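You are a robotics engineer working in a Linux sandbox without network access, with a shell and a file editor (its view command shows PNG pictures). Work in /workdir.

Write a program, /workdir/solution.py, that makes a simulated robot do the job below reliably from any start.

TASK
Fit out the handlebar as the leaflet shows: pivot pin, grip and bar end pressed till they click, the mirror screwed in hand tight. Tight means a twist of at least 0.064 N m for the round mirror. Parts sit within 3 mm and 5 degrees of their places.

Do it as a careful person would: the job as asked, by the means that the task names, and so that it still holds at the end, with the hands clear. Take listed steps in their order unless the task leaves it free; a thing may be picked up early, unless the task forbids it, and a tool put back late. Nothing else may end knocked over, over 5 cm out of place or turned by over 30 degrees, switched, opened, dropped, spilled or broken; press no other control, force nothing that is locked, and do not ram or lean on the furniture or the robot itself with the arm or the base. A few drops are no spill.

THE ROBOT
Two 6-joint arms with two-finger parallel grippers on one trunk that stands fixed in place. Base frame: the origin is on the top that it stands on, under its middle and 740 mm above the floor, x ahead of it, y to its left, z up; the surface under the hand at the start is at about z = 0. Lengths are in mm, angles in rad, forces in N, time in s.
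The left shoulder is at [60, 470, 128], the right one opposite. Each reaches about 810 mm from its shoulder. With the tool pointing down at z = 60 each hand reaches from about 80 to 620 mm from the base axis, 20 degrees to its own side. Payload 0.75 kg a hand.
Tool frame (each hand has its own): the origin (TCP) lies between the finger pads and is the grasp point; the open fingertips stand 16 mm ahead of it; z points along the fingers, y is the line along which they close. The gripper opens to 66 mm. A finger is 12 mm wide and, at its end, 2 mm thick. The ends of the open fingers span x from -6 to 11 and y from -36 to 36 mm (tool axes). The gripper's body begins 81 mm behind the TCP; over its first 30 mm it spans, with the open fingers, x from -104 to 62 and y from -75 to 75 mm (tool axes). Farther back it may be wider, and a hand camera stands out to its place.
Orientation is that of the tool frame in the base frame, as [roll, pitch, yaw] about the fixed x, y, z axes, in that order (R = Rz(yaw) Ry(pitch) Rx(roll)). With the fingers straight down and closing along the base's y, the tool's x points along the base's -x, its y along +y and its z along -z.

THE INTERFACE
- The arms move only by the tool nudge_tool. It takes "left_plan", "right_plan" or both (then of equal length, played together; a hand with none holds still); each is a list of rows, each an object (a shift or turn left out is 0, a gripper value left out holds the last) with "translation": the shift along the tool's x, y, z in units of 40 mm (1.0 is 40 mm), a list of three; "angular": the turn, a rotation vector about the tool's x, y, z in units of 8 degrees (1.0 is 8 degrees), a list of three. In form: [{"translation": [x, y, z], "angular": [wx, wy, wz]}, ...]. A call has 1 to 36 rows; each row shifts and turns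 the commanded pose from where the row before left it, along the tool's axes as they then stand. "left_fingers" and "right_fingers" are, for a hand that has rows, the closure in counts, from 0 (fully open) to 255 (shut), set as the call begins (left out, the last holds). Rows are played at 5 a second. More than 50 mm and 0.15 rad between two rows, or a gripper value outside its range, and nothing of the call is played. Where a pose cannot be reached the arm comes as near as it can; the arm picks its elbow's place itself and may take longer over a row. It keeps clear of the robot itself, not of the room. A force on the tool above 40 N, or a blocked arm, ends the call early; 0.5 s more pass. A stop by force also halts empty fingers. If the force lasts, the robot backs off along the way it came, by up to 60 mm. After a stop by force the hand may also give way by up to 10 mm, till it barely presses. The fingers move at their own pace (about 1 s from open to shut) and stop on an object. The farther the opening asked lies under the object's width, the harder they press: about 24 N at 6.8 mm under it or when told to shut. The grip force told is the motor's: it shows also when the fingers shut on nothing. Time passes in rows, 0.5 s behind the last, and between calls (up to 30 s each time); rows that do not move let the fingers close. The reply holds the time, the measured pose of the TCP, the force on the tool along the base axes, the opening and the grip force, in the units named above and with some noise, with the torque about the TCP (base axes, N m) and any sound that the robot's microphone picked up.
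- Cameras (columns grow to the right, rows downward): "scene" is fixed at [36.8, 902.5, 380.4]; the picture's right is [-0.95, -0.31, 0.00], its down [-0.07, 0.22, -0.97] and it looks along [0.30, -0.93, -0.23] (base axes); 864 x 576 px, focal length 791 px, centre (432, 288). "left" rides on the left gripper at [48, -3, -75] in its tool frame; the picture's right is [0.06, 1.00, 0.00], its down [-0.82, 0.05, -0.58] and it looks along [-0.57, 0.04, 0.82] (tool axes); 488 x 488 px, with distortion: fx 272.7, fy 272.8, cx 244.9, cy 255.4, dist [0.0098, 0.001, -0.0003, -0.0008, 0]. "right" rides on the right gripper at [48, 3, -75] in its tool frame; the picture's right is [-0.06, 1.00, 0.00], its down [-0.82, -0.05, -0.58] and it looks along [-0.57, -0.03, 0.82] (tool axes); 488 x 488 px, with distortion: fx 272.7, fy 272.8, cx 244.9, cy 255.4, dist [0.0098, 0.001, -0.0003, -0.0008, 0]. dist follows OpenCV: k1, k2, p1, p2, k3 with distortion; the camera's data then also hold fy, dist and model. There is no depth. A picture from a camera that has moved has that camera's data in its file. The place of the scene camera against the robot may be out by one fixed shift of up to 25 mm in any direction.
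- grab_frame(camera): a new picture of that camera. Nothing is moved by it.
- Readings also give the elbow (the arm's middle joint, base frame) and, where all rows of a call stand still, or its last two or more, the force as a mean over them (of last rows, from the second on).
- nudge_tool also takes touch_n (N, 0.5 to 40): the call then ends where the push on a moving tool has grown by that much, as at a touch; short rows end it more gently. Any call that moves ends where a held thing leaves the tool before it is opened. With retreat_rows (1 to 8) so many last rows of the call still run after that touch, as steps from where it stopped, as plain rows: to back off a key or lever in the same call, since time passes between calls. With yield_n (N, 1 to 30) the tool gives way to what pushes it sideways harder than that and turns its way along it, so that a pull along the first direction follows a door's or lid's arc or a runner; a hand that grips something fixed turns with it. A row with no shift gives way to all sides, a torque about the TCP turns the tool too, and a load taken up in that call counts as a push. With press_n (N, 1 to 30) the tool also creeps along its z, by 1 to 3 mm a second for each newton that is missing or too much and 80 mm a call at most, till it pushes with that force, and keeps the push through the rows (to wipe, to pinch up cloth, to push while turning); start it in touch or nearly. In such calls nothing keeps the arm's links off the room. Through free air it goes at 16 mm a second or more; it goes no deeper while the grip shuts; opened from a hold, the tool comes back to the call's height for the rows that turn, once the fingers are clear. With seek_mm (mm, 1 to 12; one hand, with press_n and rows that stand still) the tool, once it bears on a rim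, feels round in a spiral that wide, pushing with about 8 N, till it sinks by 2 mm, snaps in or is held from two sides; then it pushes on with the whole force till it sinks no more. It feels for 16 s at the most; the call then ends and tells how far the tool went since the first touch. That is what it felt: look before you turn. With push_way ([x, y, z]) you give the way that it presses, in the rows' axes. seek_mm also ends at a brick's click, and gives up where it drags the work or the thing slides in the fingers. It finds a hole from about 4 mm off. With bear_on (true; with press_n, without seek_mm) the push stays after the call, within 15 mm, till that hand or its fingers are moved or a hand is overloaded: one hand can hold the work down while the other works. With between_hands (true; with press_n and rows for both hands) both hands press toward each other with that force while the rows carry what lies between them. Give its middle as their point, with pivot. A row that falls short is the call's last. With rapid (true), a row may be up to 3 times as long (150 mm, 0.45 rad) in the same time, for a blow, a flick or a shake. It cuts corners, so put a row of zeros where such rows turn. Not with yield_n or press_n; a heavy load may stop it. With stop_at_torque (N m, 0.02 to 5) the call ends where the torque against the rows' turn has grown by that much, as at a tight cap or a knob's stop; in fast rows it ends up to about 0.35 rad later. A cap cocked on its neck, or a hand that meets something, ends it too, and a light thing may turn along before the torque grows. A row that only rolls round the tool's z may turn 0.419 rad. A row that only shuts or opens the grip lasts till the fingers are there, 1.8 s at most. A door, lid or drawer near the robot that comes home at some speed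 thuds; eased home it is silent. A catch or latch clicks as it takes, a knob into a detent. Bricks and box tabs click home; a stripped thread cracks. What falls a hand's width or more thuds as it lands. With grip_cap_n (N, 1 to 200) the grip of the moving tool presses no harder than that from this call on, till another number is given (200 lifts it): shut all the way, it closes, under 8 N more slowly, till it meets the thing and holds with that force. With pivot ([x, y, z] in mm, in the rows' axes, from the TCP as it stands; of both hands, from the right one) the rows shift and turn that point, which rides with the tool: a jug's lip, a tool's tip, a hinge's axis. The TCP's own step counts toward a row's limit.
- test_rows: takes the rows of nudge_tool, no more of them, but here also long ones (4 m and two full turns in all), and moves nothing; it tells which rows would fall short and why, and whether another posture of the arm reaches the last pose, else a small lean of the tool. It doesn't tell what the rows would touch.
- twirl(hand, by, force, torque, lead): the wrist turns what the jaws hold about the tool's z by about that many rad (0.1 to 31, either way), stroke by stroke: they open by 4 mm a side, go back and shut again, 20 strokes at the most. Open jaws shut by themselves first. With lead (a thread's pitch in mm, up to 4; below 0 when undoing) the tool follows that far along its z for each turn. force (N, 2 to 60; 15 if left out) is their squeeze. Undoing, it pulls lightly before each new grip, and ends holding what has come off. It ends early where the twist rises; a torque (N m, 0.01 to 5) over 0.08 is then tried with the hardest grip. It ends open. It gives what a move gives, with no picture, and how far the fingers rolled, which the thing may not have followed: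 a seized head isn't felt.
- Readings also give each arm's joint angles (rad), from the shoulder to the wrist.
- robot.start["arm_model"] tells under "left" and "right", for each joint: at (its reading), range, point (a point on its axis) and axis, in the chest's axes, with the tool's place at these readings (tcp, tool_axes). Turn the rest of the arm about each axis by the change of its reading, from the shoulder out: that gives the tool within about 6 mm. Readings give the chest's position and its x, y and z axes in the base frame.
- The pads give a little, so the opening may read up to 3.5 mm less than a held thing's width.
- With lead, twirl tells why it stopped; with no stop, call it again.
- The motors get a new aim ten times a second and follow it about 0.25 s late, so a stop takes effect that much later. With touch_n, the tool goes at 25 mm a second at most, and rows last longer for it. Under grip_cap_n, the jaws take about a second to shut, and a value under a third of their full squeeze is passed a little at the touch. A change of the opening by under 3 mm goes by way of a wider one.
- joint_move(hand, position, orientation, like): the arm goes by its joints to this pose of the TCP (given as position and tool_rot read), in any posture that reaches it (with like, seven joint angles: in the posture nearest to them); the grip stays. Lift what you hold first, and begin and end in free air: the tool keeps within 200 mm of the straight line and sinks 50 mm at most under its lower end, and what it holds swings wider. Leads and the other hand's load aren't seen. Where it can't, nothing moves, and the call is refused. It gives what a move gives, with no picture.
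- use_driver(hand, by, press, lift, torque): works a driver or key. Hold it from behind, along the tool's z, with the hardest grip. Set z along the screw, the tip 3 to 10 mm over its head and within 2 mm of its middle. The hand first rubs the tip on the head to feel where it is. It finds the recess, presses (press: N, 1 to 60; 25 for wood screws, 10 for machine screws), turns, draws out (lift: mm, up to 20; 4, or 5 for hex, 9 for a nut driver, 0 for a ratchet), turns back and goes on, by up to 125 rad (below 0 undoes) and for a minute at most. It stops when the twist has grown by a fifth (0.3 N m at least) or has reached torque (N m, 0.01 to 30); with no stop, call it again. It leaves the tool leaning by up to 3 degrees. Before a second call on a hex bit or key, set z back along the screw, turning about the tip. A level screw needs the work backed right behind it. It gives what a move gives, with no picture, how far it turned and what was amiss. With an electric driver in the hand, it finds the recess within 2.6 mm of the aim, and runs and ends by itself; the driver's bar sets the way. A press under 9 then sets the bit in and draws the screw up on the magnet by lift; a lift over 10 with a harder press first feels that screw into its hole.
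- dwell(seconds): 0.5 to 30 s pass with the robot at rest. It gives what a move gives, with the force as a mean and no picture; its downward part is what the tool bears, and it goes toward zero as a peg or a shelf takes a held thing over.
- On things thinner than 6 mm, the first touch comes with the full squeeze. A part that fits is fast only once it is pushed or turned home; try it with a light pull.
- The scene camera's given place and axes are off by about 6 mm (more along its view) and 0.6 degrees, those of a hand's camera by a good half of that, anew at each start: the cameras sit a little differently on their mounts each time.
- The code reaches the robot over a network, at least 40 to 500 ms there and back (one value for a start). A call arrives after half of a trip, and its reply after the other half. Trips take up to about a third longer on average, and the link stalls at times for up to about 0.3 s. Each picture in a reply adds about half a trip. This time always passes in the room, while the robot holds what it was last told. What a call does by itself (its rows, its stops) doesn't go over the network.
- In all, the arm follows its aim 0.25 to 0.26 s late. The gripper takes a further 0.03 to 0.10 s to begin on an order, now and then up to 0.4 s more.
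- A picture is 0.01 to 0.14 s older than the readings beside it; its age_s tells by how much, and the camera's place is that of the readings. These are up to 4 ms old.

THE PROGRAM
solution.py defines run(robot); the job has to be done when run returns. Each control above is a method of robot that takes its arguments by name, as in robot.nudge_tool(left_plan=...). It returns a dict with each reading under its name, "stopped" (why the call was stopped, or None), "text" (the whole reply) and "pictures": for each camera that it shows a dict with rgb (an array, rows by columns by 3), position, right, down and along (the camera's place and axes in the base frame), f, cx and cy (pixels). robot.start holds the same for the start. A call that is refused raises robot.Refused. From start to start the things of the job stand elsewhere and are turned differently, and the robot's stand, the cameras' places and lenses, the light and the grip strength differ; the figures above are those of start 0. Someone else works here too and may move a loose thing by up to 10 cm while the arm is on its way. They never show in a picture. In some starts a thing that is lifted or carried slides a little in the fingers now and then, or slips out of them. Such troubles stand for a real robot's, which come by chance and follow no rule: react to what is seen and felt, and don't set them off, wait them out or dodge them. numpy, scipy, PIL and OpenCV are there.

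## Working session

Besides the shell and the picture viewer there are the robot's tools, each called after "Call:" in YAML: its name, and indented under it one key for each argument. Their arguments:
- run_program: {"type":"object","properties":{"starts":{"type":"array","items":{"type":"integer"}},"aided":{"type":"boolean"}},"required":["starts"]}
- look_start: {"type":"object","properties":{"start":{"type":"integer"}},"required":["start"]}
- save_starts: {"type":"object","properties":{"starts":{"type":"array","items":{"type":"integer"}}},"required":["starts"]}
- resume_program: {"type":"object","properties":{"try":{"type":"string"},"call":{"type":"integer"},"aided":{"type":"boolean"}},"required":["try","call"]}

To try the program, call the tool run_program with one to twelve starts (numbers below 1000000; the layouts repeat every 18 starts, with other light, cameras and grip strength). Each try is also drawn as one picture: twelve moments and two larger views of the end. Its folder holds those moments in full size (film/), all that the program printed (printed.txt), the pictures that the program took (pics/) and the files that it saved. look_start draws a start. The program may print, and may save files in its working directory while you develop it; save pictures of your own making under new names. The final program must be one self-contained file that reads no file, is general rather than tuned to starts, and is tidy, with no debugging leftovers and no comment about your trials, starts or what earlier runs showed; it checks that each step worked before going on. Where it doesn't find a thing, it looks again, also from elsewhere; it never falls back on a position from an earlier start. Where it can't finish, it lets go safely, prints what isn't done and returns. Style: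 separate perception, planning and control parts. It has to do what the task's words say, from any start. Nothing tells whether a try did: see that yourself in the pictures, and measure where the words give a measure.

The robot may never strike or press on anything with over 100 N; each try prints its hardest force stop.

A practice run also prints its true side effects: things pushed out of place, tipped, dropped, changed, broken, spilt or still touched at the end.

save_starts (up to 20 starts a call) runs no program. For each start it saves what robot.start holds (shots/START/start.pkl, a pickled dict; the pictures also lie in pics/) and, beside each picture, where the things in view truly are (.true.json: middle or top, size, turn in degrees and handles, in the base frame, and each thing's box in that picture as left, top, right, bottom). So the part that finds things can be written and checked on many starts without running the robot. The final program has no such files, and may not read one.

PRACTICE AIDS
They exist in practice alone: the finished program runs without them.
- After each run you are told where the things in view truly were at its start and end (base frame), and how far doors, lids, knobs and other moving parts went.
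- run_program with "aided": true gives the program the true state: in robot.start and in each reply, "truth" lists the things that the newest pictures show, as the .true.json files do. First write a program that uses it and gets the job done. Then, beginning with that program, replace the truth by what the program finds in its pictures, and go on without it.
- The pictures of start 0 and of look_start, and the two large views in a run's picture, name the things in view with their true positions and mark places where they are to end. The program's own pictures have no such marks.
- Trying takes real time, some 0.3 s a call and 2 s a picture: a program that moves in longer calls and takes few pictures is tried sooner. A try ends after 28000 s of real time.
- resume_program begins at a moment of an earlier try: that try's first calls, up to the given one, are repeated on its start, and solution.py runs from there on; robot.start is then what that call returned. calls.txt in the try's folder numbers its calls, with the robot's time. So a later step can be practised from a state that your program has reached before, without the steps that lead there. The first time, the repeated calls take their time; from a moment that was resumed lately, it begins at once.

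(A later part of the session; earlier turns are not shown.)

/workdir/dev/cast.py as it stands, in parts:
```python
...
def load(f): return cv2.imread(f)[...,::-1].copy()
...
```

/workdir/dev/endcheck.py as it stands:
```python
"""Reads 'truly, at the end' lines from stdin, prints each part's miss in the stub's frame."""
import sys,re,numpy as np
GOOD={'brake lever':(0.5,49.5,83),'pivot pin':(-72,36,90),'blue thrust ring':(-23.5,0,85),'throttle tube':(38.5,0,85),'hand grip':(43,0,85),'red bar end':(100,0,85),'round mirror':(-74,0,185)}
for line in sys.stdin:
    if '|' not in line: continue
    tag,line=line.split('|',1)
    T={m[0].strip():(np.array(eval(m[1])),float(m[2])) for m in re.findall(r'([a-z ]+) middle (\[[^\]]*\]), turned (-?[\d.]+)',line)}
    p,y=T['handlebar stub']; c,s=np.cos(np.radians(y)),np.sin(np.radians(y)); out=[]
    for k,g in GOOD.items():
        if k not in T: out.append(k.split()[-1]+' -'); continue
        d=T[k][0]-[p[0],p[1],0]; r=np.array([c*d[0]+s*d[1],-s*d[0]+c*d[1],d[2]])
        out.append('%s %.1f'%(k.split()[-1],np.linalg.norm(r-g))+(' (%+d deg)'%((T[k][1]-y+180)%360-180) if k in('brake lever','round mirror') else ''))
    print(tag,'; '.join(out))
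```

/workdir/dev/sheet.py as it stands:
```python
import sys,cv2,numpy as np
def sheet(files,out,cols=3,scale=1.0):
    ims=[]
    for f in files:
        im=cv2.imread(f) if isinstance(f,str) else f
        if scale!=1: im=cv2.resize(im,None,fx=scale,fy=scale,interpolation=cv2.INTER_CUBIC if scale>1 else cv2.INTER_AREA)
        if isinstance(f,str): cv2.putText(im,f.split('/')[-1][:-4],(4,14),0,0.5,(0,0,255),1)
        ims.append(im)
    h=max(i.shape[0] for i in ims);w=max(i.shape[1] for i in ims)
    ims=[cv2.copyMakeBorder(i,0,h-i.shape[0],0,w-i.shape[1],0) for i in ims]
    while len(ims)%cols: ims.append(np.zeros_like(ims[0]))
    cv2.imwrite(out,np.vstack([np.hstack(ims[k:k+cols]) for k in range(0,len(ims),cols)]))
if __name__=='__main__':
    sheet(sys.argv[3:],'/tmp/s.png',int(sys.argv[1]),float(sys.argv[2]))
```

View /workdir/runs/041_start301/film.png

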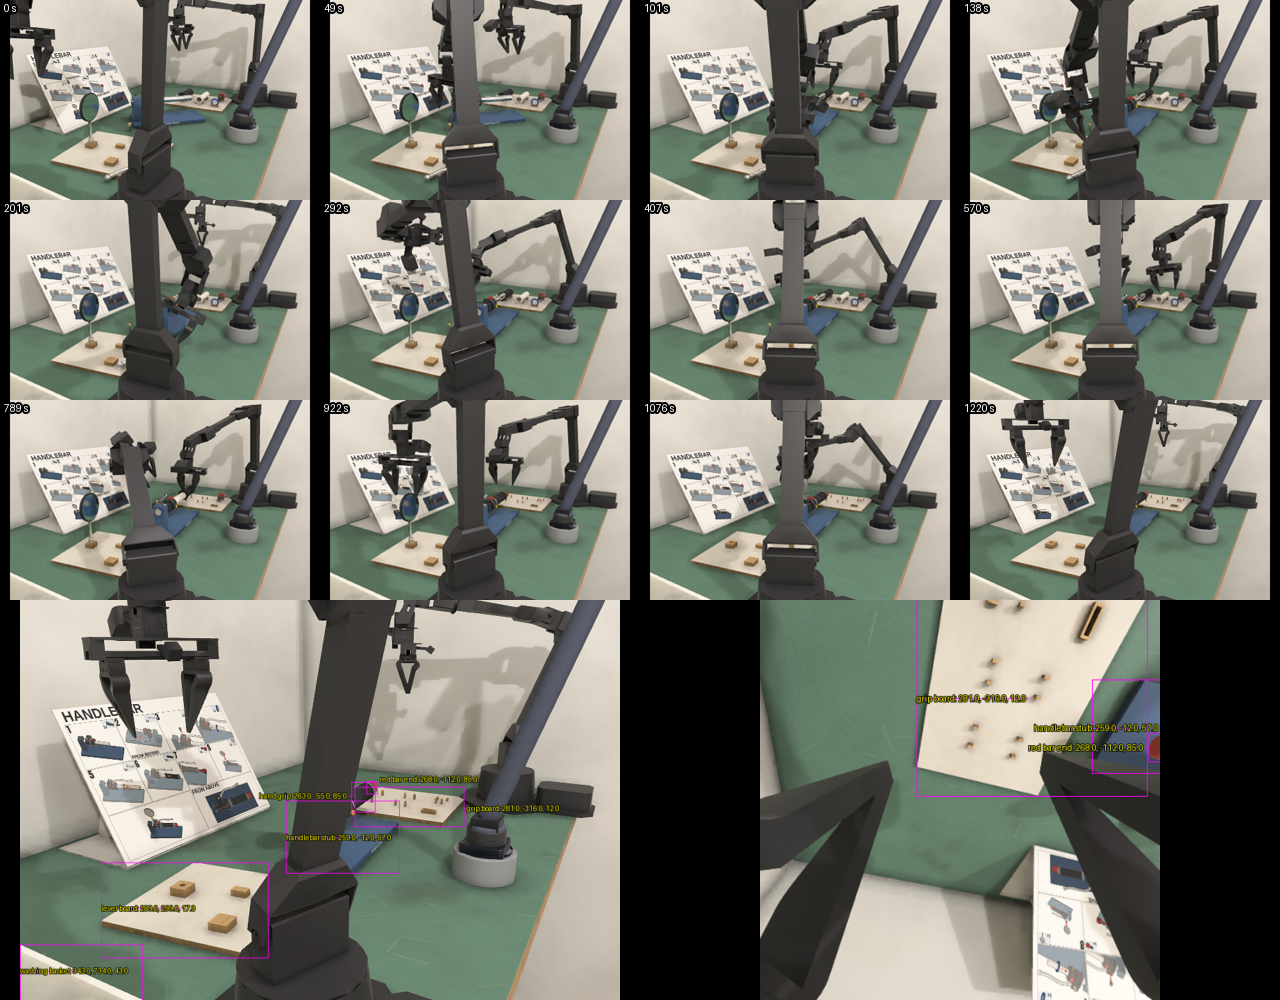

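```bash
cd /workdir; for s in 300 304 308 311; do ls runs/041_start$s/pics/*.png | tail -2; done | tr '\n' ' ' > /tmp/l.txt; python dev/sheet.py 4 0.7 $(cat /tmp/l.txt)
```

```text
(no output)
```

View /tmp/s.png

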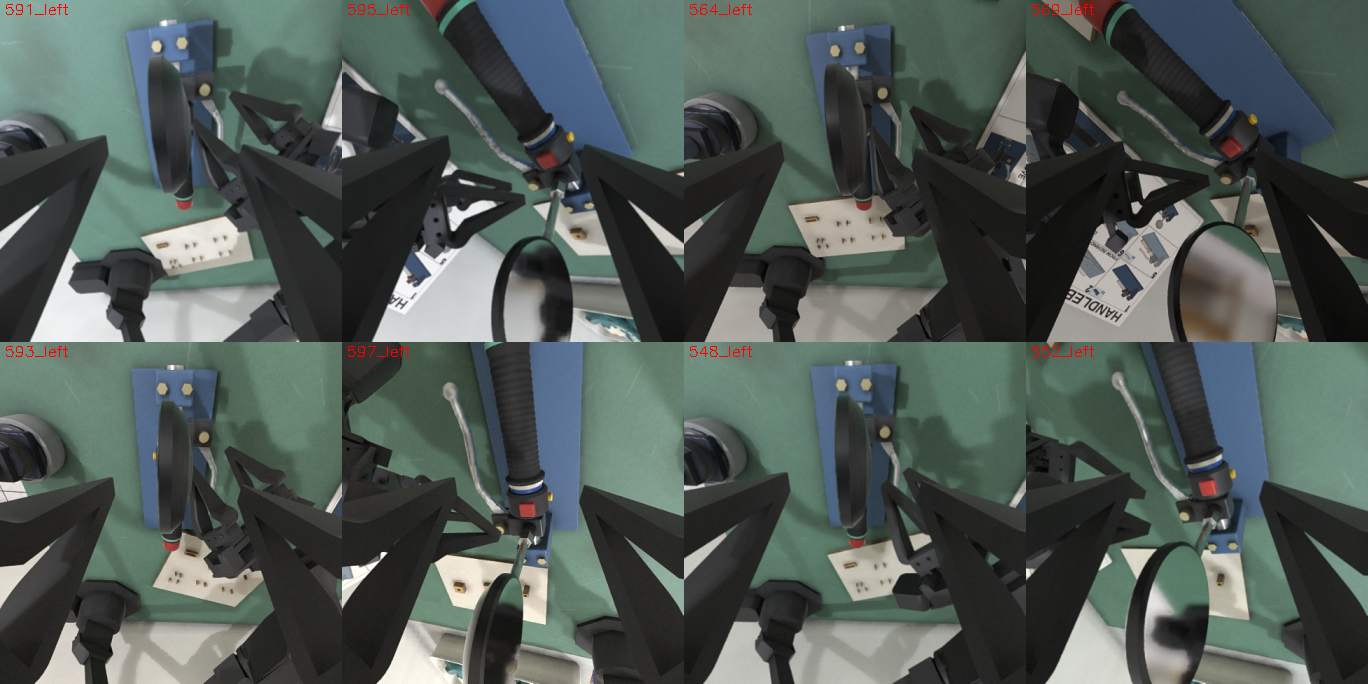

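Call:
run_program:
  starts: [312,313,314,315,316,317,1320,2321,3325,4327,5329,6331]

```text
start 312: the program ran to its end; ended at 971 s after 519 calls; force stops 0; side effects: none; picture: runs/042_start312/film.png
truly, at the start (base frame, mm): handlebar stub middle [301.0, -11.0, 57.0], turned 66.0 degrees; brake lever middle [200.0, 259.0, 11.0], turned -128.0 degrees; blue thrust ring middle [306.0, -261.0, 30.0], turned -65.0 degrees; throttle tube middle [368.0, -334.0, 31.0], turned -84.0 degrees; hand grip middle [452.0, -349.0, 35.0], turned 87.0 degrees; red bar end middle [287.0, -361.0, 29.0], turned 79.0 degrees; round mirror middle [451.0, 322.0, 95.0], turned -88.0 degrees; grip board middle [388.0, -338.0, 12.0], turned -101.0 degrees; lever board middle [365.0, 318.0, 17.0], turned -88.0 degrees; washing basket middle [393.0, 784.0, 43.0], turned -90.0 degrees; teal t-shirt middle [515.0, 792.0, 38.0], its own corners (two of the hem, then the upper outer ends) [[387.0, 841.0, 6.0], [457.0, 684.0, 6.0], [534.0, 711.0, 18.0], [478.0, 845.0, 5.0]], the middle of its top edge [558.0, 710.0, 8.0], 13% lying open; teal t-shirt middle [263.0, 782.0, 40.0], its own corners (two of the hem, then the upper outer ends) [[328.0, 802.0, 6.0], [316.0, 812.0, 6.0], [348.0, 777.0, 5.0], [299.0, 897.0, 44.0]], the middle of its top edge [215.0, 814.0, 80.0], 12% lying open; handlebar leaflet middle [667.0, 0.0, 133.0], turned -91.0 degrees
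truly, at the end (base frame, mm): handlebar stub middle [251.0, -6.0, 57.0], turned -85.0 degrees; brake lever middle [300.0, -2.0, 83.0], turned -86.0 degrees; throttle tube middle [254.0, -44.0, 85.0], turned -176.0 degrees; pivot pin middle [280.0, 69.0, 90.0], turned 84.0 degrees; hand grip middle [255.0, -49.0, 85.0], turned -178.0 degrees; red bar end middle [260.0, -105.0, 85.0], turned -178.0 degrees; round mirror middle [245.0, 68.0, 185.0], turned -85.0 degrees; lever board middle [365.0, 318.0, 17.0], turned -88.0 degrees; grip board middle [389.0, -338.0, 12.0], turned -101.0 degrees
The handlebar is fitted out.

start 313: the program ran to its end; ended at 957 s after 516 calls; force stops 0; side effects: none; picture: runs/042_start313/film.png
truly, at the start (base frame, mm): handlebar stub middle [341.0, 74.0, 57.0], turned 12.0 degrees; brake lever middle [254.0, 338.0, 15.0], turned -98.0 degrees; blue thrust ring middle [278.0, -246.0, 30.0], turned -48.0 degrees; throttle tube middle [359.0, -296.0, 31.0], turned -66.0 degrees; pivot pin middle [506.0, 211.0, 17.0], turned -77.0 degrees; hand grip middle [444.0, -286.0, 35.0], turned 105.0 degrees; red bar end middle [290.0, -347.0, 29.0], turned 97.0 degrees; round mirror middle [455.0, 308.0, 95.0], turned -98.0 degrees; grip board middle [379.0, -295.0, 12.0], turned -83.0 degrees; lever board middle [370.0, 320.0, 17.0], turned -98.0 degrees; handlebar leaflet middle [655.0, 19.0, 133.0], turned -90.0 degrees
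truly, at the end (base frame, mm): handlebar stub middle [243.0, -6.0, 57.0], turned -87.0 degrees; brake lever middle [293.0, -4.0, 83.0], turned -87.0 degrees; blue thrust ring middle [242.0, 17.0, 85.0], turned -177.0 degrees; throttle tube middle [246.0, -45.0, 85.0], turned -177.0 degrees; pivot pin middle [275.0, 68.0, 90.0], turned -43.0 degrees; hand grip middle [246.0, -49.0, 85.0], turned 4.0 degrees; red bar end middle [249.0, -106.0, 85.0], turned 177.0 degrees; round mirror middle [240.0, 68.0, 185.0], turned -87.0 degrees; lever board middle [372.0, 320.0, 17.0], turned -98.0 degrees; grip board middle [380.0, -294.0, 12.0], turned -83.0 degrees
fit the brake lever: a move ended early (stopped in row 8 (left hand): the held thing left the tool; the commanded pose is now the measured one)
The handlebar is fitted out.

start 314: the program ran to its end; ended at 970 s after 544 calls; force stops 0; side effects: none; picture: runs/042_start314/film.png
truly, at the start (base frame, mm): handlebar stub middle [321.0, -41.0, 57.0], turned 45.0 degrees; brake lever middle [156.0, 257.0, 6.0], turned -65.0 degrees; blue thrust ring middle [273.0, -289.0, 30.0], turned -59.0 degrees; throttle tube middle [343.0, -355.0, 31.0], turned -78.0 degrees; pivot pin middle [296.0, 122.0, 17.0], turned 130.0 degrees; hand grip middle [427.0, -362.0, 35.0], turned 93.0 degrees; red bar end middle [264.0, -391.0, 29.0], turned 85.0 degrees; round mirror middle [435.0, 292.0, 95.0], turned -89.0 degrees; grip board middle [363.0, -357.0, 12.0], turned -95.0 degrees; lever board middle [349.0, 290.0, 17.0], turned -89.0 degrees; washing basket middle [393.0, 784.0, 43.0], turned -90.0 degrees; teal t-shirt middle [515.0, 792.0, 38.0], its own corners (two of the hem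, then the upper outer ends) [[387.0, 841.0, 6.0], [457.0, 684.0, 6.0], [534.0, 711.0, 18.0], [478.0, 845.0, 5.0]], the middle of its top edge [558.0, 710.0, 8.0], 13% lying open; teal t-shirt middle [263.0, 782.0, 40.0], its own corners (two of the hem, then the upper outer ends) [[328.0, 802.0, 6.0], [316.0, 812.0, 6.0], [348.0, 777.0, 5.0], [299.0, 897.0, 44.0]], the middle of its top edge [215.0, 814.0, 80.0], 12% lying open
truly, at the end (base frame, mm): handlebar stub middle [233.0, -10.0, 57.0], turned -75.0 degrees; brake lever middle [281.0, 2.0, 83.0], turned -76.0 degrees; blue thrust ring middle [227.0, 13.0, 85.0], turned -165.0 degrees; throttle tube middle [243.0, -47.0, 85.0], turned -166.0 degrees; pivot pin middle [250.0, 69.0, 90.0], turned -127.0 degrees; hand grip middle [244.0, -51.0, 85.0], turned -168.0 degrees; red bar end middle [259.0, -107.0, 85.0], turned 169.0 degrees; round mirror middle [215.0, 62.0, 185.0], turned -75.0 degrees; grip board middle [364.0, -357.0, 12.0], turned -95.0 degrees; lever board middle [350.0, 290.0, 17.0], turned -89.0 degrees
The handlebar is fitted out.

start 315: the program ran to its end; ended at 1096 s after 537 calls; force stops 0; side effects: none; picture: runs/042_start315/film.png
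truly, at the start (base frame, mm): handlebar stub middle [424.0, -39.0, 57.0], turned 96.0 degrees; brake lever middle [254.0, 391.0, 14.0], turned -34.0 degrees; blue thrust ring middle [277.0, -287.0, 30.0], turned -58.0 degrees; throttle tube middle [348.0, -351.0, 31.0], turned -76.0 degrees; pivot pin middle [299.0, 28.0, 17.0], turned -50.0 degrees; hand grip middle [433.0, -356.0, 35.0], turned 95.0 degrees; red bar end middle [270.0, -389.0, 29.0], turned 86.0 degrees; round mirror middle [423.0, 316.0, 95.0], turned -100.0 degrees; grip board middle [368.0, -353.0, 12.0], turned -94.0 degrees; lever board middle [339.0, 332.0, 17.0], turned -100.0 degrees; washing basket middle [393.0, 784.0, 43.0], turned -90.0 degrees; teal t-shirt middle [515.0, 792.0, 38.0], its own corners (two of the hem, then the upper outer ends) [[387.0, 841.0, 6.0], [457.0, 684.0, 6.0], [534.0, 711.0, 18.0], [478.0, 845.0, 5.0]], the middle of its top edge [558.0, 710.0, 8.0], 13% lying open; teal t-shirt middle [263.0, 782.0, 40.0], its own corners (two of the hem, then the upper outer ends) [[328.0, 802.0, 6.0], [316.0, 812.0, 6.0], [348.0, 777.0, 5.0], [299.0, 897.0, 44.0]], the middle of its top edge [215.0, 814.0, 80.0], 12% lying open
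truly, at the end (base frame, mm): handlebar stub middle [219.0, -16.0, 57.0], turned -79.0 degrees; brake lever middle [268.0, -7.0, 83.0], turned -80.0 degrees; blue thrust ring middle [214.0, 7.0, 85.0], turned -169.0 degrees; throttle tube middle [226.0, -54.0, 85.0], turned -170.0 degrees; pivot pin middle [240.0, 61.0, 90.0], turned -55.0 degrees; hand grip middle [227.0, -58.0, 85.0], turned -171.0 degrees; red bar end middle [238.0, -114.0, 85.0], turned 36.0 degrees; round mirror middle [206.0, 57.0, 185.0], turned -79.0 degrees; lever board middle [338.0, 332.0, 17.0], turned -100.0 degrees; grip board middle [370.0, -353.0, 12.0], turned -94.0 degrees
The handlebar is fitted out.

start 316: the program ran to its end; ended at 989 s after 512 calls; force stops 0; side effects: none; picture: runs/042_start316/film.png
truly, at the start (base frame, mm): handlebar stub middle [328.0, -48.0, 57.0], turned -90.0 degrees; brake lever middle [141.0, 172.0, 6.0], turned -70.0 degrees; blue thrust ring middle [181.0, -341.0, 30.0], turned -35.0 degrees; throttle tube middle [271.0, -372.0, 31.0], turned -53.0 degrees; pivot pin middle [453.0, 64.0, 17.0], turned 176.0 degrees; hand grip middle [351.0, -343.0, 35.0], turned 118.0 degrees; red bar end middle [215.0, -437.0, 29.0], turned 110.0 degrees; round mirror middle [387.0, 296.0, 95.0], turned -89.0 degrees; grip board middle [290.0, -365.0, 12.0], turned -70.0 degrees; lever board middle [301.0, 294.0, 17.0], turned -89.0 degrees; teal t-shirt middle [465.0, 742.0, 38.0], its own corners (two of the hem, then the upper outer ends) [[337.0, 791.0, 6.0], [407.0, 634.0, 6.0], [484.0, 661.0, 18.0], [428.0, 795.0, 5.0]], the middle of its top edge [508.0, 660.0, 8.0], 13% lying open; washing basket middle [343.0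, 734.0, 43.0], turned -90.0 degrees; teal t-shirt middle [213.0, 732.0, 40.0], its own corners (two of the hem, then the upper outer ends) [[278.0, 752.0, 6.0], [266.0, 762.0, 6.0], [298.0, 727.0, 5.0], [249.0, 847.0, 44.0]], the middle of its top edge [165.0, 764.0, 80.0], 12% lying open
truly, at the end (base frame, mm): handlebar stub middle [268.0, -11.0, 57.0], turned -92.0 degrees; brake lever middle [318.0, -13.0, 83.0], turned -92.0 degrees; blue thrust ring middle [269.0, 13.0, 85.0], turned -2.0 degrees; throttle tube middle [267.0, -49.0, 85.0], turned 177.0 degrees; pivot pin middle [306.0, 60.0, 90.0], turned 85.0 degrees; hand grip middle [267.0, -54.0, 85.0], turned 0.0 degrees; red bar end middle [265.0, -111.0, 85.0], turned 0.0 degrees; round mirror middle [272.0, 63.0, 185.0], turned -92.0 degrees; grip board middle [291.0, -365.0, 12.0], turned -70.0 degrees; lever board middle [301.0, 294.0, 17.0], turned -89.0 degrees; washing basket middle [343.0, 734.0, 43.0], turned -90.0 degrees
The handlebar is fitted out.

start 317: the program ran to its end; ended at 944 s after 510 calls; force stops 0; side effects: none; picture: runs/042_start317/film.png
truly, at the start (base frame, mm): handlebar stub middle [199.0, -15.0, 57.0], turned -75.0 degrees; brake lever middle [339.0, 272.0, 15.0], turned -161.0 degrees; blue thrust ring middle [266.0, -268.0, 30.0], turned -45.0 degrees; throttle tube middle [349.0, -315.0, 31.0], turned -64.0 degrees; pivot pin middle [237.0, 235.0, 17.0], turned -148.0 degrees; hand grip middle [433.0, -301.0, 35.0], turned 107.0 degrees; red bar end middle [282.0, -369.0, 29.0], turned 99.0 degrees; round mirror middle [452.0, 353.0, 95.0], turned -79.0 degrees; grip board middle [369.0, -312.0, 12.0], turned -81.0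 degrees; lever board middle [367.0, 338.0, 17.0], turned -79.0 degrees; washing basket middle [393.0, 784.0, 43.0], turned -90.0 degrees; teal t-shirt middle [515.0, 792.0, 38.0], its own corners (two of the hem, then the upper outer ends) [[387.0, 841.0, 6.0], [457.0, 684.0, 6.0], [534.0, 711.0, 18.0], [478.0, 845.0, 5.0]], the middle of its top edge [558.0, 710.0, 8.0], 13% lying open; teal t-shirt middle [263.0, 782.0, 40.0], its own corners (two of the hem, then the upper outer ends) [[328.0, 802.0, 6.0], [316.0, 812.0, 6.0], [348.0, 777.0, 5.0], [299.0, 897.0, 44.0]], the middle of its top edge [215.0, 814.0, 80.0], 12% lying open
truly, at the end (base frame, mm): handlebar stub middle [244.0, -5.0, 57.0], turned -86.0 degrees; brake lever middle [293.0, -3.0, 83.0], turned -87.0 degrees; pivot pin middle [275.0, 69.0, 90.0], turned -99.0 degrees; hand grip middle [246.0, -48.0, 85.0], turned 6.0 degrees; red bar end middle [250.0, -105.0, 85.0], turned 15.0 degrees; round mirror middle [240.0, 69.0, 185.0], turned -86.0 degrees; lever board middle [367.0, 338.0, 17.0], turned -79.0 degrees; grip board middle [370.0, -312.0, 12.0], turned -81.0 degrees
The handlebar is fitted out.

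start 1320: the program ran to its end; ended at 1034 s after 525 calls; force stops 0; side effects: none; picture: runs/042_start1320/film.png
truly, at the start (base frame, mm): handlebar stub middle [301.0, -11.0, 57.0], turned 66.0 degrees; brake lever middle [200.0, 259.0, 11.0], turned -128.0 degrees; blue thrust ring middle [306.0, -261.0, 30.0], turned -65.0 degrees; throttle tube middle [368.0, -334.0, 31.0], turned -84.0 degrees; pivot pin middle [308.0, 314.0, 26.0], turned 49.0 degrees; hand grip middle [452.0, -349.0, 35.0], turned 87.0 degrees; red bar end middle [287.0, -361.0, 29.0], turned 79.0 degrees; round mirror middle [451.0, 322.0, 95.0], turned -88.0 degrees; grip board middle [388.0, -338.0, 12.0], turned -101.0 degrees; lever board middle [365.0, 318.0, 17.0], turned -88.0 degrees; handlebar leaflet middle [667.0, 0.0, 133.0], turned -91.0 degrees
truly, at the end (base frame, mm): handlebar stub middle [251.0, -4.0, 57.0], turned -85.0 degrees; brake lever middle [300.0, -1.0, 82.0], turned -86.0 degrees; throttle tube middle [254.0, -43.0, 85.0], turned -176.0 degrees; pivot pin middle [281.0, 70.0, 90.0], turned 83.0 degrees; hand grip middle [254.0, -47.0, 85.0], turned 175.0 degrees; red bar end middle [259.0, -104.0, 85.0], turned 179.0 degrees; round mirror middle [246.0, 69.0, 185.0], turned -85.0 degrees; lever board middle [365.0, 318.0, 17.0], turned -88.0 degrees; grip board middle [389.0, -338.0, 12.0], turned -101.0 degrees
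The handlebar is fitted out.

start 2321: the program ran to its end; ended at 1004 s after 505 calls; force stops 0; side effects: none; picture: runs/042_start2321/film.png
truly, at the start (base frame, mm): handlebar stub middle [233.0, -33.0, 57.0], turned -53.0 degrees; brake lever middle [413.0, 140.0, 11.0], turned -86.0 degrees; blue thrust ring middle [231.0, -294.0, 30.0], turned -55.0 degrees; throttle tube middle [306.0, -354.0, 31.0], turned -73.0 degrees; pivot pin middle [140.0, 273.0, 17.0], turned -117.0 degrees; hand grip middle [391.0, -354.0, 35.0], turned 98.0 degrees; red bar end middle [231.0, -396.0, 29.0], turned 90.0 degrees; round mirror middle [415.0, 307.0, 95.0], turned -89.0 degrees; grip board middle [326.0, -355.0, 12.0], turned -90.0 degrees; lever board middle [329.0, 305.0, 17.0], turned -89.0 degrees; teal t-shirt middle [465.0, 792.0, 38.0], its own corners (two of the hem, then the upper outer ends) [[337.0, 841.0, 6.0], [407.0, 684.0, 6.0], [484.0, 711.0, 18.0], [428.0, 845.0, 5.0]], the middle of its top edge [508.0, 710.0, 8.0], 13% lying open; washing basket middle [343.0, 784.0, 43.0], turned -90.0 degrees; handlebar leaflet middle [599.0, -90.0, 133.0], turned -95.0 degrees
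truly, at the end (base frame, mm): handlebar stub middle [251.0, -8.0, 57.0], turned -87.0 degrees; brake lever middle [301.0, -6.0, 83.0], turned -87.0 degrees; blue thrust ring middle [249.0, 15.0, 85.0], turned -177.0 degrees; throttle tube middle [253.0, -47.0, 85.0], turned -177.0 degrees; pivot pin middle [282.0, 66.0, 90.0], turned -54.0 degrees; hand grip middle [253.0, -51.0, 85.0], turned 178.0 degrees; red bar end middle [256.0, -108.0, 85.0], turned 3.0 degrees; round mirror middle [247.0, 66.0, 185.0], turned -87.0 degrees; grip board middle [327.0, -354.0, 12.0], turned -90.0 degrees; lever board middle [329.0, 305.0, 17.0], turned -89.0 degrees
The handlebar is fitted out.

start 3325: the program ran to its end; ended at 899 s after 511 calls; force stops 0; side effects: none; picture: runs/042_start3325/film.png
truly, at the start (base frame, mm): handlebar stub middle [297.0, -26.0, 57.0], turned -136.0 degrees; brake lever middle [198.0, 349.0, 14.0], turned 67.0 degrees; blue thrust ring middle [181.0, -261.0, 30.0], turned -52.0 degrees; throttle tube middle [259.0, -317.0, 31.0], turned -70.0 degrees; pivot pin middle [355.0, 140.0, 17.0], turned -8.0 degrees; hand grip middle [344.0, -312.0, 35.0], turned 101.0 degrees; red bar end middle [186.0, -363.0, 29.0], turned 93.0 degrees; round mirror middle [374.0, 311.0, 95.0], turned -81.0 degrees; grip board middle [279.0, -316.0, 12.0], turned -87.0 degrees; lever board middle [289.0, 299.0, 17.0], turned -81.0 degrees; teal t-shirt middle [213.0, 732.0, 40.0], its own corners (two of the hem, then the upper outer ends) [[278.0, 752.0, 6.0], [266.0, 762.0, 6.0], [298.0, 727.0, 5.0], [249.0, 847.0, 44.0]], the middle of its top edge [165.0, 764.0, 80.0], 12% lying open; washing basket middle [343.0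, 734.0, 43.0], turned -90.0 degrees; teal t-shirt middle [465.0, 742.0, 38.0], its own corners (two of the hem, then the upper outer ends) [[337.0, 791.0, 6.0], [407.0, 634.0, 6.0], [484.0, 661.0, 18.0], [428.0, 795.0, 5.0]], the middle of its top edge [508.0, 660.0, 8.0], 13% lying open
truly, at the end (base frame, mm): handlebar stub middle [254.0, -14.0, 57.0], turned -85.0 degrees; brake lever middle [304.0, -11.0, 83.0], turned -86.0 degrees; blue thrust ring middle [252.0, 9.0, 85.0], turned 5.0 degrees; throttle tube middle [257.0, -53.0, 85.0], turned -176.0 degrees; pivot pin middle [284.0, 60.0, 90.0], turned 41.0 degrees; hand grip middle [258.0, -57.0, 85.0], turned 13.0 degrees; red bar end middle [262.0, -115.0, 85.0], turned 6.0 degrees; round mirror middle [249.0, 59.0, 185.0], turned -86.0 degrees; grip board middle [280.0, -316.0, 12.0], turned -87.0 degrees; lever board middle [289.0, 299.0, 17.0], turned -81.0 degrees; washing basket middle [343.0, 734.0, 43.0], turned -90.0 degrees
The handlebar is fitted out.

start 4327: the program ran to its end; ended at 900 s after 509 calls; force stops 0; side effects: none; picture: runs/042_start4327/film.png
truly, at the start (base frame, mm): handlebar stub middle [341.0, 74.0, 57.0], turned 12.0 degrees; brake lever middle [254.0, 338.0, 15.0], turned -98.0 degrees; blue thrust ring middle [278.0, -246.0, 30.0], turned -48.0 degrees; throttle tube middle [359.0, -296.0, 31.0], turned -66.0 degrees; pivot pin middle [506.0, 211.0, 17.0], turned -77.0 degrees; hand grip middle [444.0, -286.0, 35.0], turned 105.0 degrees; red bar end middle [290.0, -347.0, 29.0], turned 97.0 degrees; round mirror middle [455.0, 308.0, 95.0], turned -98.0 degrees; grip board middle [379.0, -295.0, 12.0], turned -83.0 degrees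; lever board middle [370.0, 320.0, 17.0], turned -98.0 degrees; handlebar leaflet middle [655.0, 19.0, 133.0], turned -90.0 degrees
truly, at the end (base frame, mm): handlebar stub middle [246.0, -5.0, 57.0], turned -85.0 degrees; brake lever middle [296.0, -2.0, 83.0], turned -86.0 degrees; pivot pin middle [276.0, 69.0, 90.0], turned -43.0 degrees; hand grip middle [250.0, -48.0, 85.0], turned -177.0 degrees; red bar end middle [255.0, -105.0, 85.0], turned 158.0 degrees; round mirror middle [240.0, 68.0, 185.0], turned -85.0 degrees; lever board middle [370.0, 320.0, 17.0], turned -98.0 degrees; grip board middle [379.0, -294.0, 12.0], turned -83.0 degrees
The handlebar is fitted out.

start 5329: the program ran to its end; ended at 954 s after 524 calls; force stops 0; side effects: none; picture: runs/042_start5329/film.png
truly, at the start (base frame, mm): handlebar stub middle [270.0, -20.0, 57.0], turned 126.0 degrees; brake lever middle [154.0, 292.0, 12.0], turned 21.0 degrees; blue thrust ring middle [199.0, -270.0, 30.0], turned -62.0 degrees; throttle tube middle [265.0, -340.0, 31.0], turned -81.0 degrees; pivot pin middle [300.0, 403.0, 26.0], turned 30.0 degrees; hand grip middle [349.0, -351.0, 35.0], turned 90.0 degrees; red bar end middle [185.0, -371.0, 29.0], turned 82.0 degrees; round mirror middle [342.0, 315.0, 95.0], turned -84.0 degrees; grip board middle [285.0, -343.0, 12.0], turned -98.0 degrees; lever board middle [257.0, 305.0, 17.0], turned -84.0 degrees; teal t-shirt middle [415.0, 792.0, 38.0], its own corners (two of the hem, then the upper outer ends) [[287.0, 841.0, 6.0], [357.0, 684.0, 6.0], [434.0, 711.0, 18.0], [378.0, 845.0, 5.0]], the middle of its top edge [458.0, 710.0, 8.0], 13% lying open; washing basket middle [293.0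, 784.0, 43.0], turned -90.0 degrees; handlebar leaflet middle [556.0, 44.0, 133.0], turned -85.0 degrees
truly, at the end (base frame, mm): handlebar stub middle [257.0, -3.0, 57.0], turned -99.0 degrees; brake lever middle [306.0, -11.0, 83.0], turned -100.0 degrees; blue thrust ring middle [261.0, 20.0, 85.0], turned 171.0 degrees; throttle tube middle [251.0, -41.0, 85.0], turned -8.0 degrees; pivot pin middle [304.0, 62.0, 90.0], turned 49.0 degrees; hand grip middle [250.0, -46.0, 85.0], turned -5.0 degrees; red bar end middle [241.0, -102.0, 85.0], turned -9.0 degrees; round mirror middle [270.0, 70.0, 185.0], turned -99.0 degrees; grip board middle [286.0, -343.0, 12.0], turned -98.0 degrees; lever board middle [257.0, 305.0, 17.0], turned -84.0 degrees
The handlebar is fitted out.

start 6331: the program ran to its end; ended at 949 s after 510 calls; force stops 0; side effects: none; picture: runs/042_start6331/film.png
truly, at the start (base frame, mm): handlebar stub middle [297.0, -26.0, 57.0], turned -136.0 degrees; brake lever middle [198.0, 349.0, 14.0], turned 67.0 degrees; throttle tube middle [259.0, -317.0, 31.0], turned -70.0 degrees; pivot pin middle [355.0, 140.0, 17.0], turned -8.0 degrees; hand grip middle [344.0, -312.0, 35.0], turned 101.0 degrees; red bar end middle [186.0, -363.0, 29.0], turned 93.0 degrees; round mirror middle [374.0, 311.0, 95.0], turned -81.0 degrees; grip board middle [279.0, -316.0, 12.0], turned -87.0 degrees; lever board middle [289.0, 299.0, 17.0], turned -81.0 degrees; handlebar leaflet middle [630.0, 67.0, 133.0], turned -90.0 degrees
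truly, at the end (base frame, mm): handlebar stub middle [257.0, -11.0, 57.0], turned -87.0 degrees; brake lever middle [307.0, -9.0, 82.0], turned -87.0 degrees; pivot pin middle [289.0, 63.0, 90.0], turned 41.0 degrees; hand grip middle [259.0, -54.0, 85.0], turned 180.0 degrees; red bar end middle [263.0, -111.0, 85.0], turned 3.0 degrees; round mirror middle [254.0, 63.0, 185.0], turned -87.0 degrees; grip board middle [280.0, -316.0, 12.0], turned -87.0 degrees; lever board middle [289.0, 299.0, 17.0], turned -81.0 degrees; teal t-shirt middle [213.0, 732.0, 40.0], its own corners (two of the hem, then the upper outer ends) [[278.0, 752.0, 6.0], [266.0, 762.0, 6.0], [298.0, 727.0, 5.0], [249.0, 847.0, 44.0]], the middle of its top edge [165.0, 764.0, 80.0], 12% lying open; washing basket middle [343.0, 734.0, 43.0], turned -90.0 degrees
The handlebar is fitted out.
```

```bash
cd /workdir; cat > /tmp/end042.txt <<'EOF'
312|handlebar stub middle [251.0, -6.0, 57.0], turned -85.0 degrees; brake lever middle [300.0, -2.0, 83.0], turned -86.0 degrees; throttle tube middle [254.0, -44.0, 85.0], turned -176.0 degrees; pivot pin middle [280.0, 69.0, 90.0], turned 84.0 degrees; hand grip middle [255.0, -49.0, 85.0], turned -178.0 degrees; red bar end middle [260.0, -105.0, 85.0], turned -178.0 degrees; round mirror middle [245.0, 68.0, 185.0], turned -85.0 degrees
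313|handlebar stub middle [243.0, -6.0, 57.0], turned -87.0 degrees; brake lever middle [293.0, -4.0, 83.0], turned -87.0 degrees; blue thrust ring middle [242.0, 17.0, 85.0], turned -177.0 degrees; throttle tube middle [246.0, -45.0, 85.0], turned -177.0 degrees; pivot pin middle [275.0, 68.0, 90.0], turned -43.0 degrees; hand grip middle [246.0, -49.0, 85.0], turned 4.0 degrees; red bar end middle [249.0, -106.0, 85.0], turned 177.0 degrees; round mirror middle [240.0, 68.0, 185.0], turned -87.0 degrees
314|handlebar stub middle [233.0, -10.0, 57.0], turned -75.0 degrees; brake lever middle [281.0, 2.0, 83.0], turned -76.0 degrees; blue thrust ring middle [227.0, 13.0, 85.0], turned -165.0 degrees; throttle tube middle [243.0, -47.0, 85.0], turned -166.0 degrees; pivot pin middle [250.0, 69.0, 90.0], turned -127.0 degrees; hand grip middle [244.0, -51.0, 85.0], turned -168.0 degrees; red bar end middle [259.0, -107.0, 85.0], turned 169.0 degrees; round mirror middle [215.0, 62.0, 185.0], turned -75.0 degrees
315|handlebar stub middle [219.0, -16.0, 57.0], turned -79.0 degrees; brake lever middle [268.0, -7.0, 83.0], turned -80.0 degrees; blue thrust ring middle [214.0, 7.0, 85.0], turned -169.0 degrees; throttle tube middle [226.0, -54.0, 85.0], turned -170.0 degrees; pivot pin middle [240.0, 61.0, 90.0], turned -55.0 degrees; hand grip middle [227.0, -58.0, 85.0], turned -171.0 degrees; red bar end middle [238.0, -114.0, 85.0], turned 36.0 degrees; round mirror middle [206.0, 57.0, 185.0], turned -79.0 degrees
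316|handlebar stub middle [268.0, -11.0, 57.0], turned -92.0 degrees; brake lever middle [318.0, -13.0, 83.0], turned -92.0 degrees; blue thrust ring middle [269.0, 13.0, 85.0], turned -2.0 degrees; throttle tube middle [267.0, -49.0, 85.0], turned 177.0 degrees; pivot pin middle [306.0, 60.0, 90.0], turned 85.0 degrees; hand grip middle [267.0, -54.0, 85.0], turned 0.0 degrees; red bar end middle [265.0, -111.0, 85.0], turned 0.0 degrees; round mirror middle [272.0, 63.0, 185.0], turned -92.0 degrees
317|handlebar stub middle [244.0, -5.0, 57.0], turned -86.0 degrees; brake lever middle [293.0, -3.0, 83.0], turned -87.0 degrees; pivot pin middle [275.0, 69.0, 90.0], turned -99.0 degrees; hand grip middle [246.0, -48.0, 85.0], turned 6.0 degrees; red bar end middle [250.0, -105.0, 85.0], turned 15.0 degrees; round mirror middle [240.0, 69.0, 185.0], turned -86.0 degrees
1320|handlebar stub middle [251.0, -4.0, 57.0], turned -85.0 degrees; brake lever middle [300.0, -1.0, 82.0], turned -86.0 degrees; throttle tube middle [254.0, -43.0, 85.0], turned -176.0 degrees; pivot pin middle [281.0, 70.0, 90.0], turned 83.0 degrees; hand grip middle [254.0, -47.0, 85.0], turned 175.0 degrees; red bar end middle [259.0, -104.0, 85.0], turned 179.0 degrees; round mirror middle [246.0, 69.0, 185.0], turned -85.0 degrees
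2321|handlebar stub middle [251.0, -8.0, 57.0], turned -87.0 degrees; brake lever middle [301.0, -6.0, 83.0], turned -87.0 degrees; blue thrust ring middle [249.0, 15.0, 85.0], turned -177.0 degrees; throttle tube middle [253.0, -47.0, 85.0], turned -177.0 degrees; pivot pin middle [282.0, 66.0, 90.0], turned -54.0 degrees; hand grip middle [253.0, -51.0, 85.0], turned 178.0 degrees; red bar end middle [256.0, -108.0, 85.0], turned 3.0 degrees; round mirror middle [247.0, 66.0, 185.0], turned -87.0 degrees
3325|handlebar stub middle [254.0, -14.0, 57.0], turned -85.0 degrees; brake lever middle [304.0, -11.0, 83.0], turned -86.0 degrees; blue thrust ring middle [252.0, 9.0, 85.0], turned 5.0 degrees; throttle tube middle [257.0, -53.0, 85.0], turned -176.0 degrees; pivot pin middle [284.0, 60.0, 90.0], turned 41.0 degrees; hand grip middle [258.0, -57.0, 85.0], turned 13.0 degrees; red bar end middle [262.0, -115.0, 85.0], turned 6.0 degrees; round mirror middle [249.0, 59.0, 185.0], turned -86.0 degrees
4327|handlebar stub middle [246.0, -5.0, 57.0], turned -85.0 degrees; brake lever middle [296.0, -2.0, 83.0], turned -86.0 degrees; pivot pin middle [276.0, 69.0, 90.0], turned -43.0 degrees; hand grip middle [250.0, -48.0, 85.0], turned -177.0 degrees; red bar end middle [255.0, -105.0, 85.0], turned 158.0 degrees; round mirror middle [240.0, 68.0, 185.0], turned -85.0 degrees
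5329|handlebar stub middle [257.0, -3.0, 57.0], turned -99.0 degrees; brake lever middle [306.0, -11.0, 83.0], turned -100.0 degrees; blue thrust ring middle [261.0, 20.0, 85.0], turned 171.0 degrees; throttle tube middle [251.0, -41.0, 85.0], turned -8.0 degrees; pivot pin middle [304.0, 62.0, 90.0], turned 49.0 degrees; hand grip middle [250.0, -46.0, 85.0], turned -5.0 degrees; red bar end middle [241.0, -102.0, 85.0], turned -9.0 degrees; round mirror middle [270.0, 70.0, 185.0], turned -99.0 degrees
6331|handlebar stub middle [257.0, -11.0, 57.0], turned -87.0 degrees; brake lever middle [307.0, -9.0, 82.0], turned -87.0 degrees; pivot pin middle [289.0, 63.0, 90.0], turned 41.0 degrees; hand grip middle [259.0, -54.0, 85.0], turned 180.0 degrees; red bar end middle [263.0, -111.0, 85.0], turned 3.0 degrees; round mirror middle [254.0, 63.0, 185.0], turned -87.0 degrees
EOF
python dev/endcheck.py < /tmp/end042.txt; python dev/sheet.py 3 0.9 $(for s in 312 317 1320 4327 6331 313; do ls runs/042_start$s/pics/*.png | tail -1; done); cmp solution.py runs/042_start312/solution.py && cmp solution.py runs/041_start300/solution.py && echo same file; cat runs/04[12]_*/printed.txt | cut -c1-110 | sort | uniq -c
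```

```text
312 lever 0.4 (-1 deg); pin 0.6; ring -; tube 0.5; grip 0.3; end 0.7; mirror 0.5 (+0 deg)
313 lever 0.5 (+0 deg); pin 0.3; ring 0.5; tube 1.1; grip 0.8; end 0.8; mirror 0.9 (+0 deg)
314 lever 0.3 (-1 deg); pin 0.9; ring 0.3; tube 0.2; grip 0.6; end 0.4; mirror 1.3 (+0 deg)
315 lever 0.3 (-1 deg); pin 0.8; ring 0.5; tube 0.4; grip 0.3; end 0.2; mirror 1.2 (+0 deg)
316 lever 0.6 (+0 deg); pin 0.6; ring 0.5; tube 0.6; grip 0.5; end 0.5; mirror 1.4 (+0 deg)
317 lever 1.0 (-1 deg); pin 0.4; ring -; tube -; grip 1.0; end 1.0; mirror 1.2 (+0 deg)
1320 lever 1.3 (-1 deg); pin 1.0; ring -; tube 0.7; grip 0.8; end 0.8; mirror 1.6 (+0 deg)
2321 lever 0.5 (+0 deg); pin 1.2; ring 0.9; tube 0.6; grip 0.3; end 0.3; mirror 0.2 (+0 deg)
3325 lever 1.0 (-1 deg); pin 1.0; ring 0.4; tube 0.7; grip 0.3; end 1.6; mirror 1.6 (-1 deg)
4327 lever 1.0 (-1 deg); pin 1.0; ring -; tube -; grip 0.3; end 0.5; mirror 0.8 (+0 deg)
5329 lever 0.3 (-1 deg); pin 0.5; ring 0.4; tube 0.0; grip 0.6; end 0.4; mirror 1.4 (+0 deg)
6331 lever 1.1 (+0 deg); pin 0.3; ring -; tube -; grip 0.3; end 0.8; mirror 0.9 (+0 deg)
same file
     24 The handlebar is fitted out.
      2 fit the brake lever: a move ended early (stopped in row 8 (left hand): the held thing left the tool; the comma
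      1 fit the brake lever: a move ended early (stopped in row 9 (left hand): the held thing left the tool; the comma
      1 turn the stub to the arms: the stub is not where it was slid to
```

View /tmp/s.png

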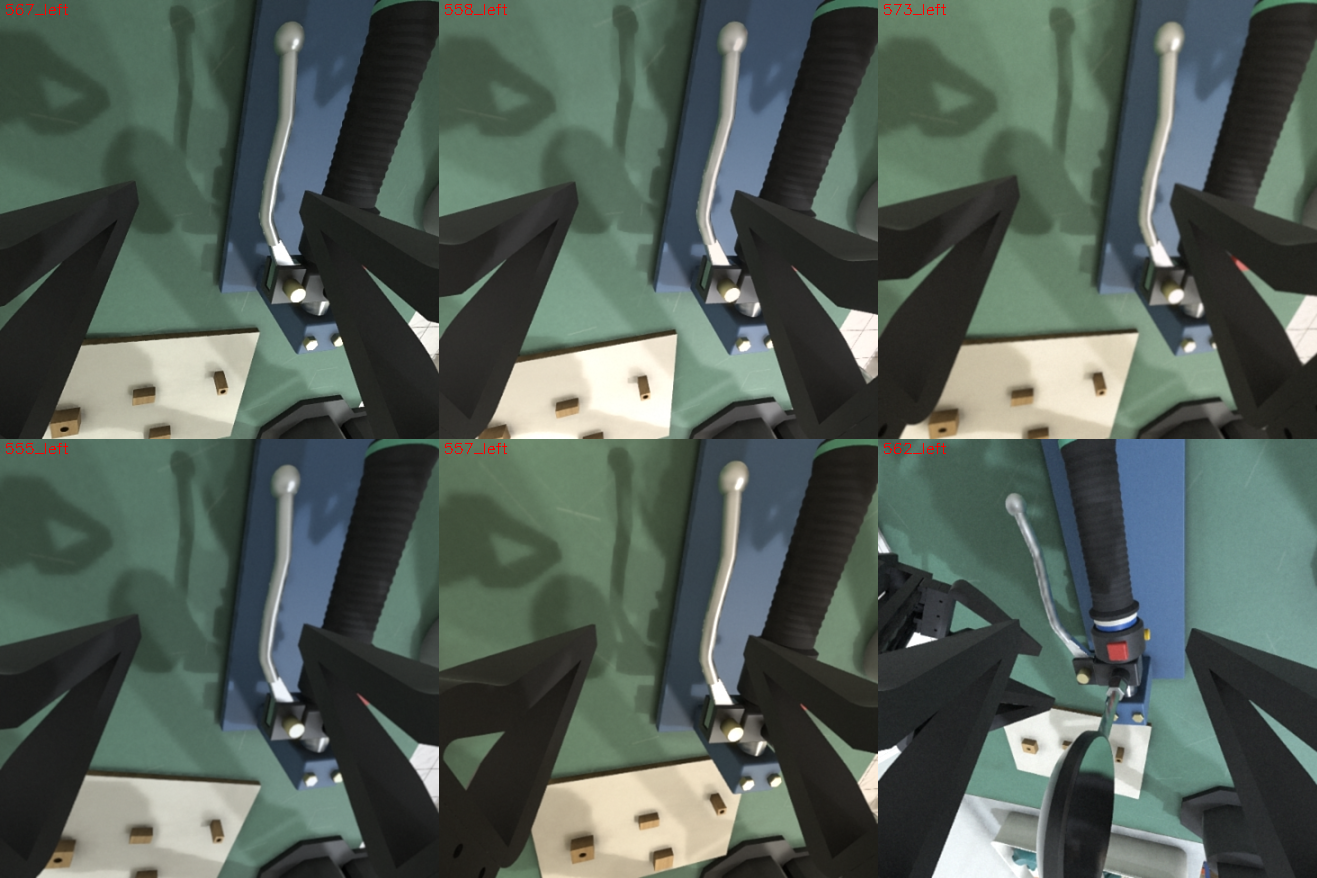

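```bash
cd /workdir; cat > /tmp/pick.py <<'EOF'
import glob,json,re,numpy as np,cv2
out=[]
for line in open('/tmp/end042.txt'):
    tag,line=line.split('|')
    if tag not in ('312','317','1320','4327','6331'): continue
    m=re.search(r'stub middle (\[[^\]]*\]), turned (-?[\d.]+)',line); p=np.array(eval(m[1])); y=np.radians(float(m[2]))
    ring=np.array([p[0]-23.5*np.cos(y),p[1]-23.5*np.sin(y),85]); ax=np.array([np.cos(y),np.sin(y),0])
    fs=sorted(glob.glob('runs/042_start%s/pics/*.png'%tag))[-44:]; c=[]
    for f in fs:
        j=json.load(open(f[:-4]+'.json')); d=ring-np.array(j['position']); z=d@np.array(j['along'])
        if z<40: continue
        u,v=j['cx']+j['f']*(d@np.array(j['right']))/z,j['cy']+j['f']*(d@np.array(j['down']))/z
        if not(60<u<428 and 60<v<428): continue
        im=cv2.imread(f)[int(v)-60:int(v)+60,int(u)-60:int(u)+60]; h=cv2.cvtColor(im[30:90,30:90],cv2.COLOR_BGR2HSV)
        c.append((((h[...,0]>100)&(h[...,0]<125)&(h[...,1]>170)).sum()*(abs(d@ax)/np.linalg.norm(d)<.75),f,im))
    c.sort(key=lambda t:-t[0]); col=[]
    for _,f,im in c[:3]:
        im=cv2.resize(im,(270,270),interpolation=cv2.INTER_CUBIC); cv2.putText(im,tag+' '+f.split('/')[-1][:-4],(4,16),0,.55,(0,0,255),1); col.append(im)
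    out.append(np.vstack(col))
cv2.imwrite('/tmp/ring.png',np.hstack(out))
EOF
python /tmp/pick.py
```

```text
(no output)
```

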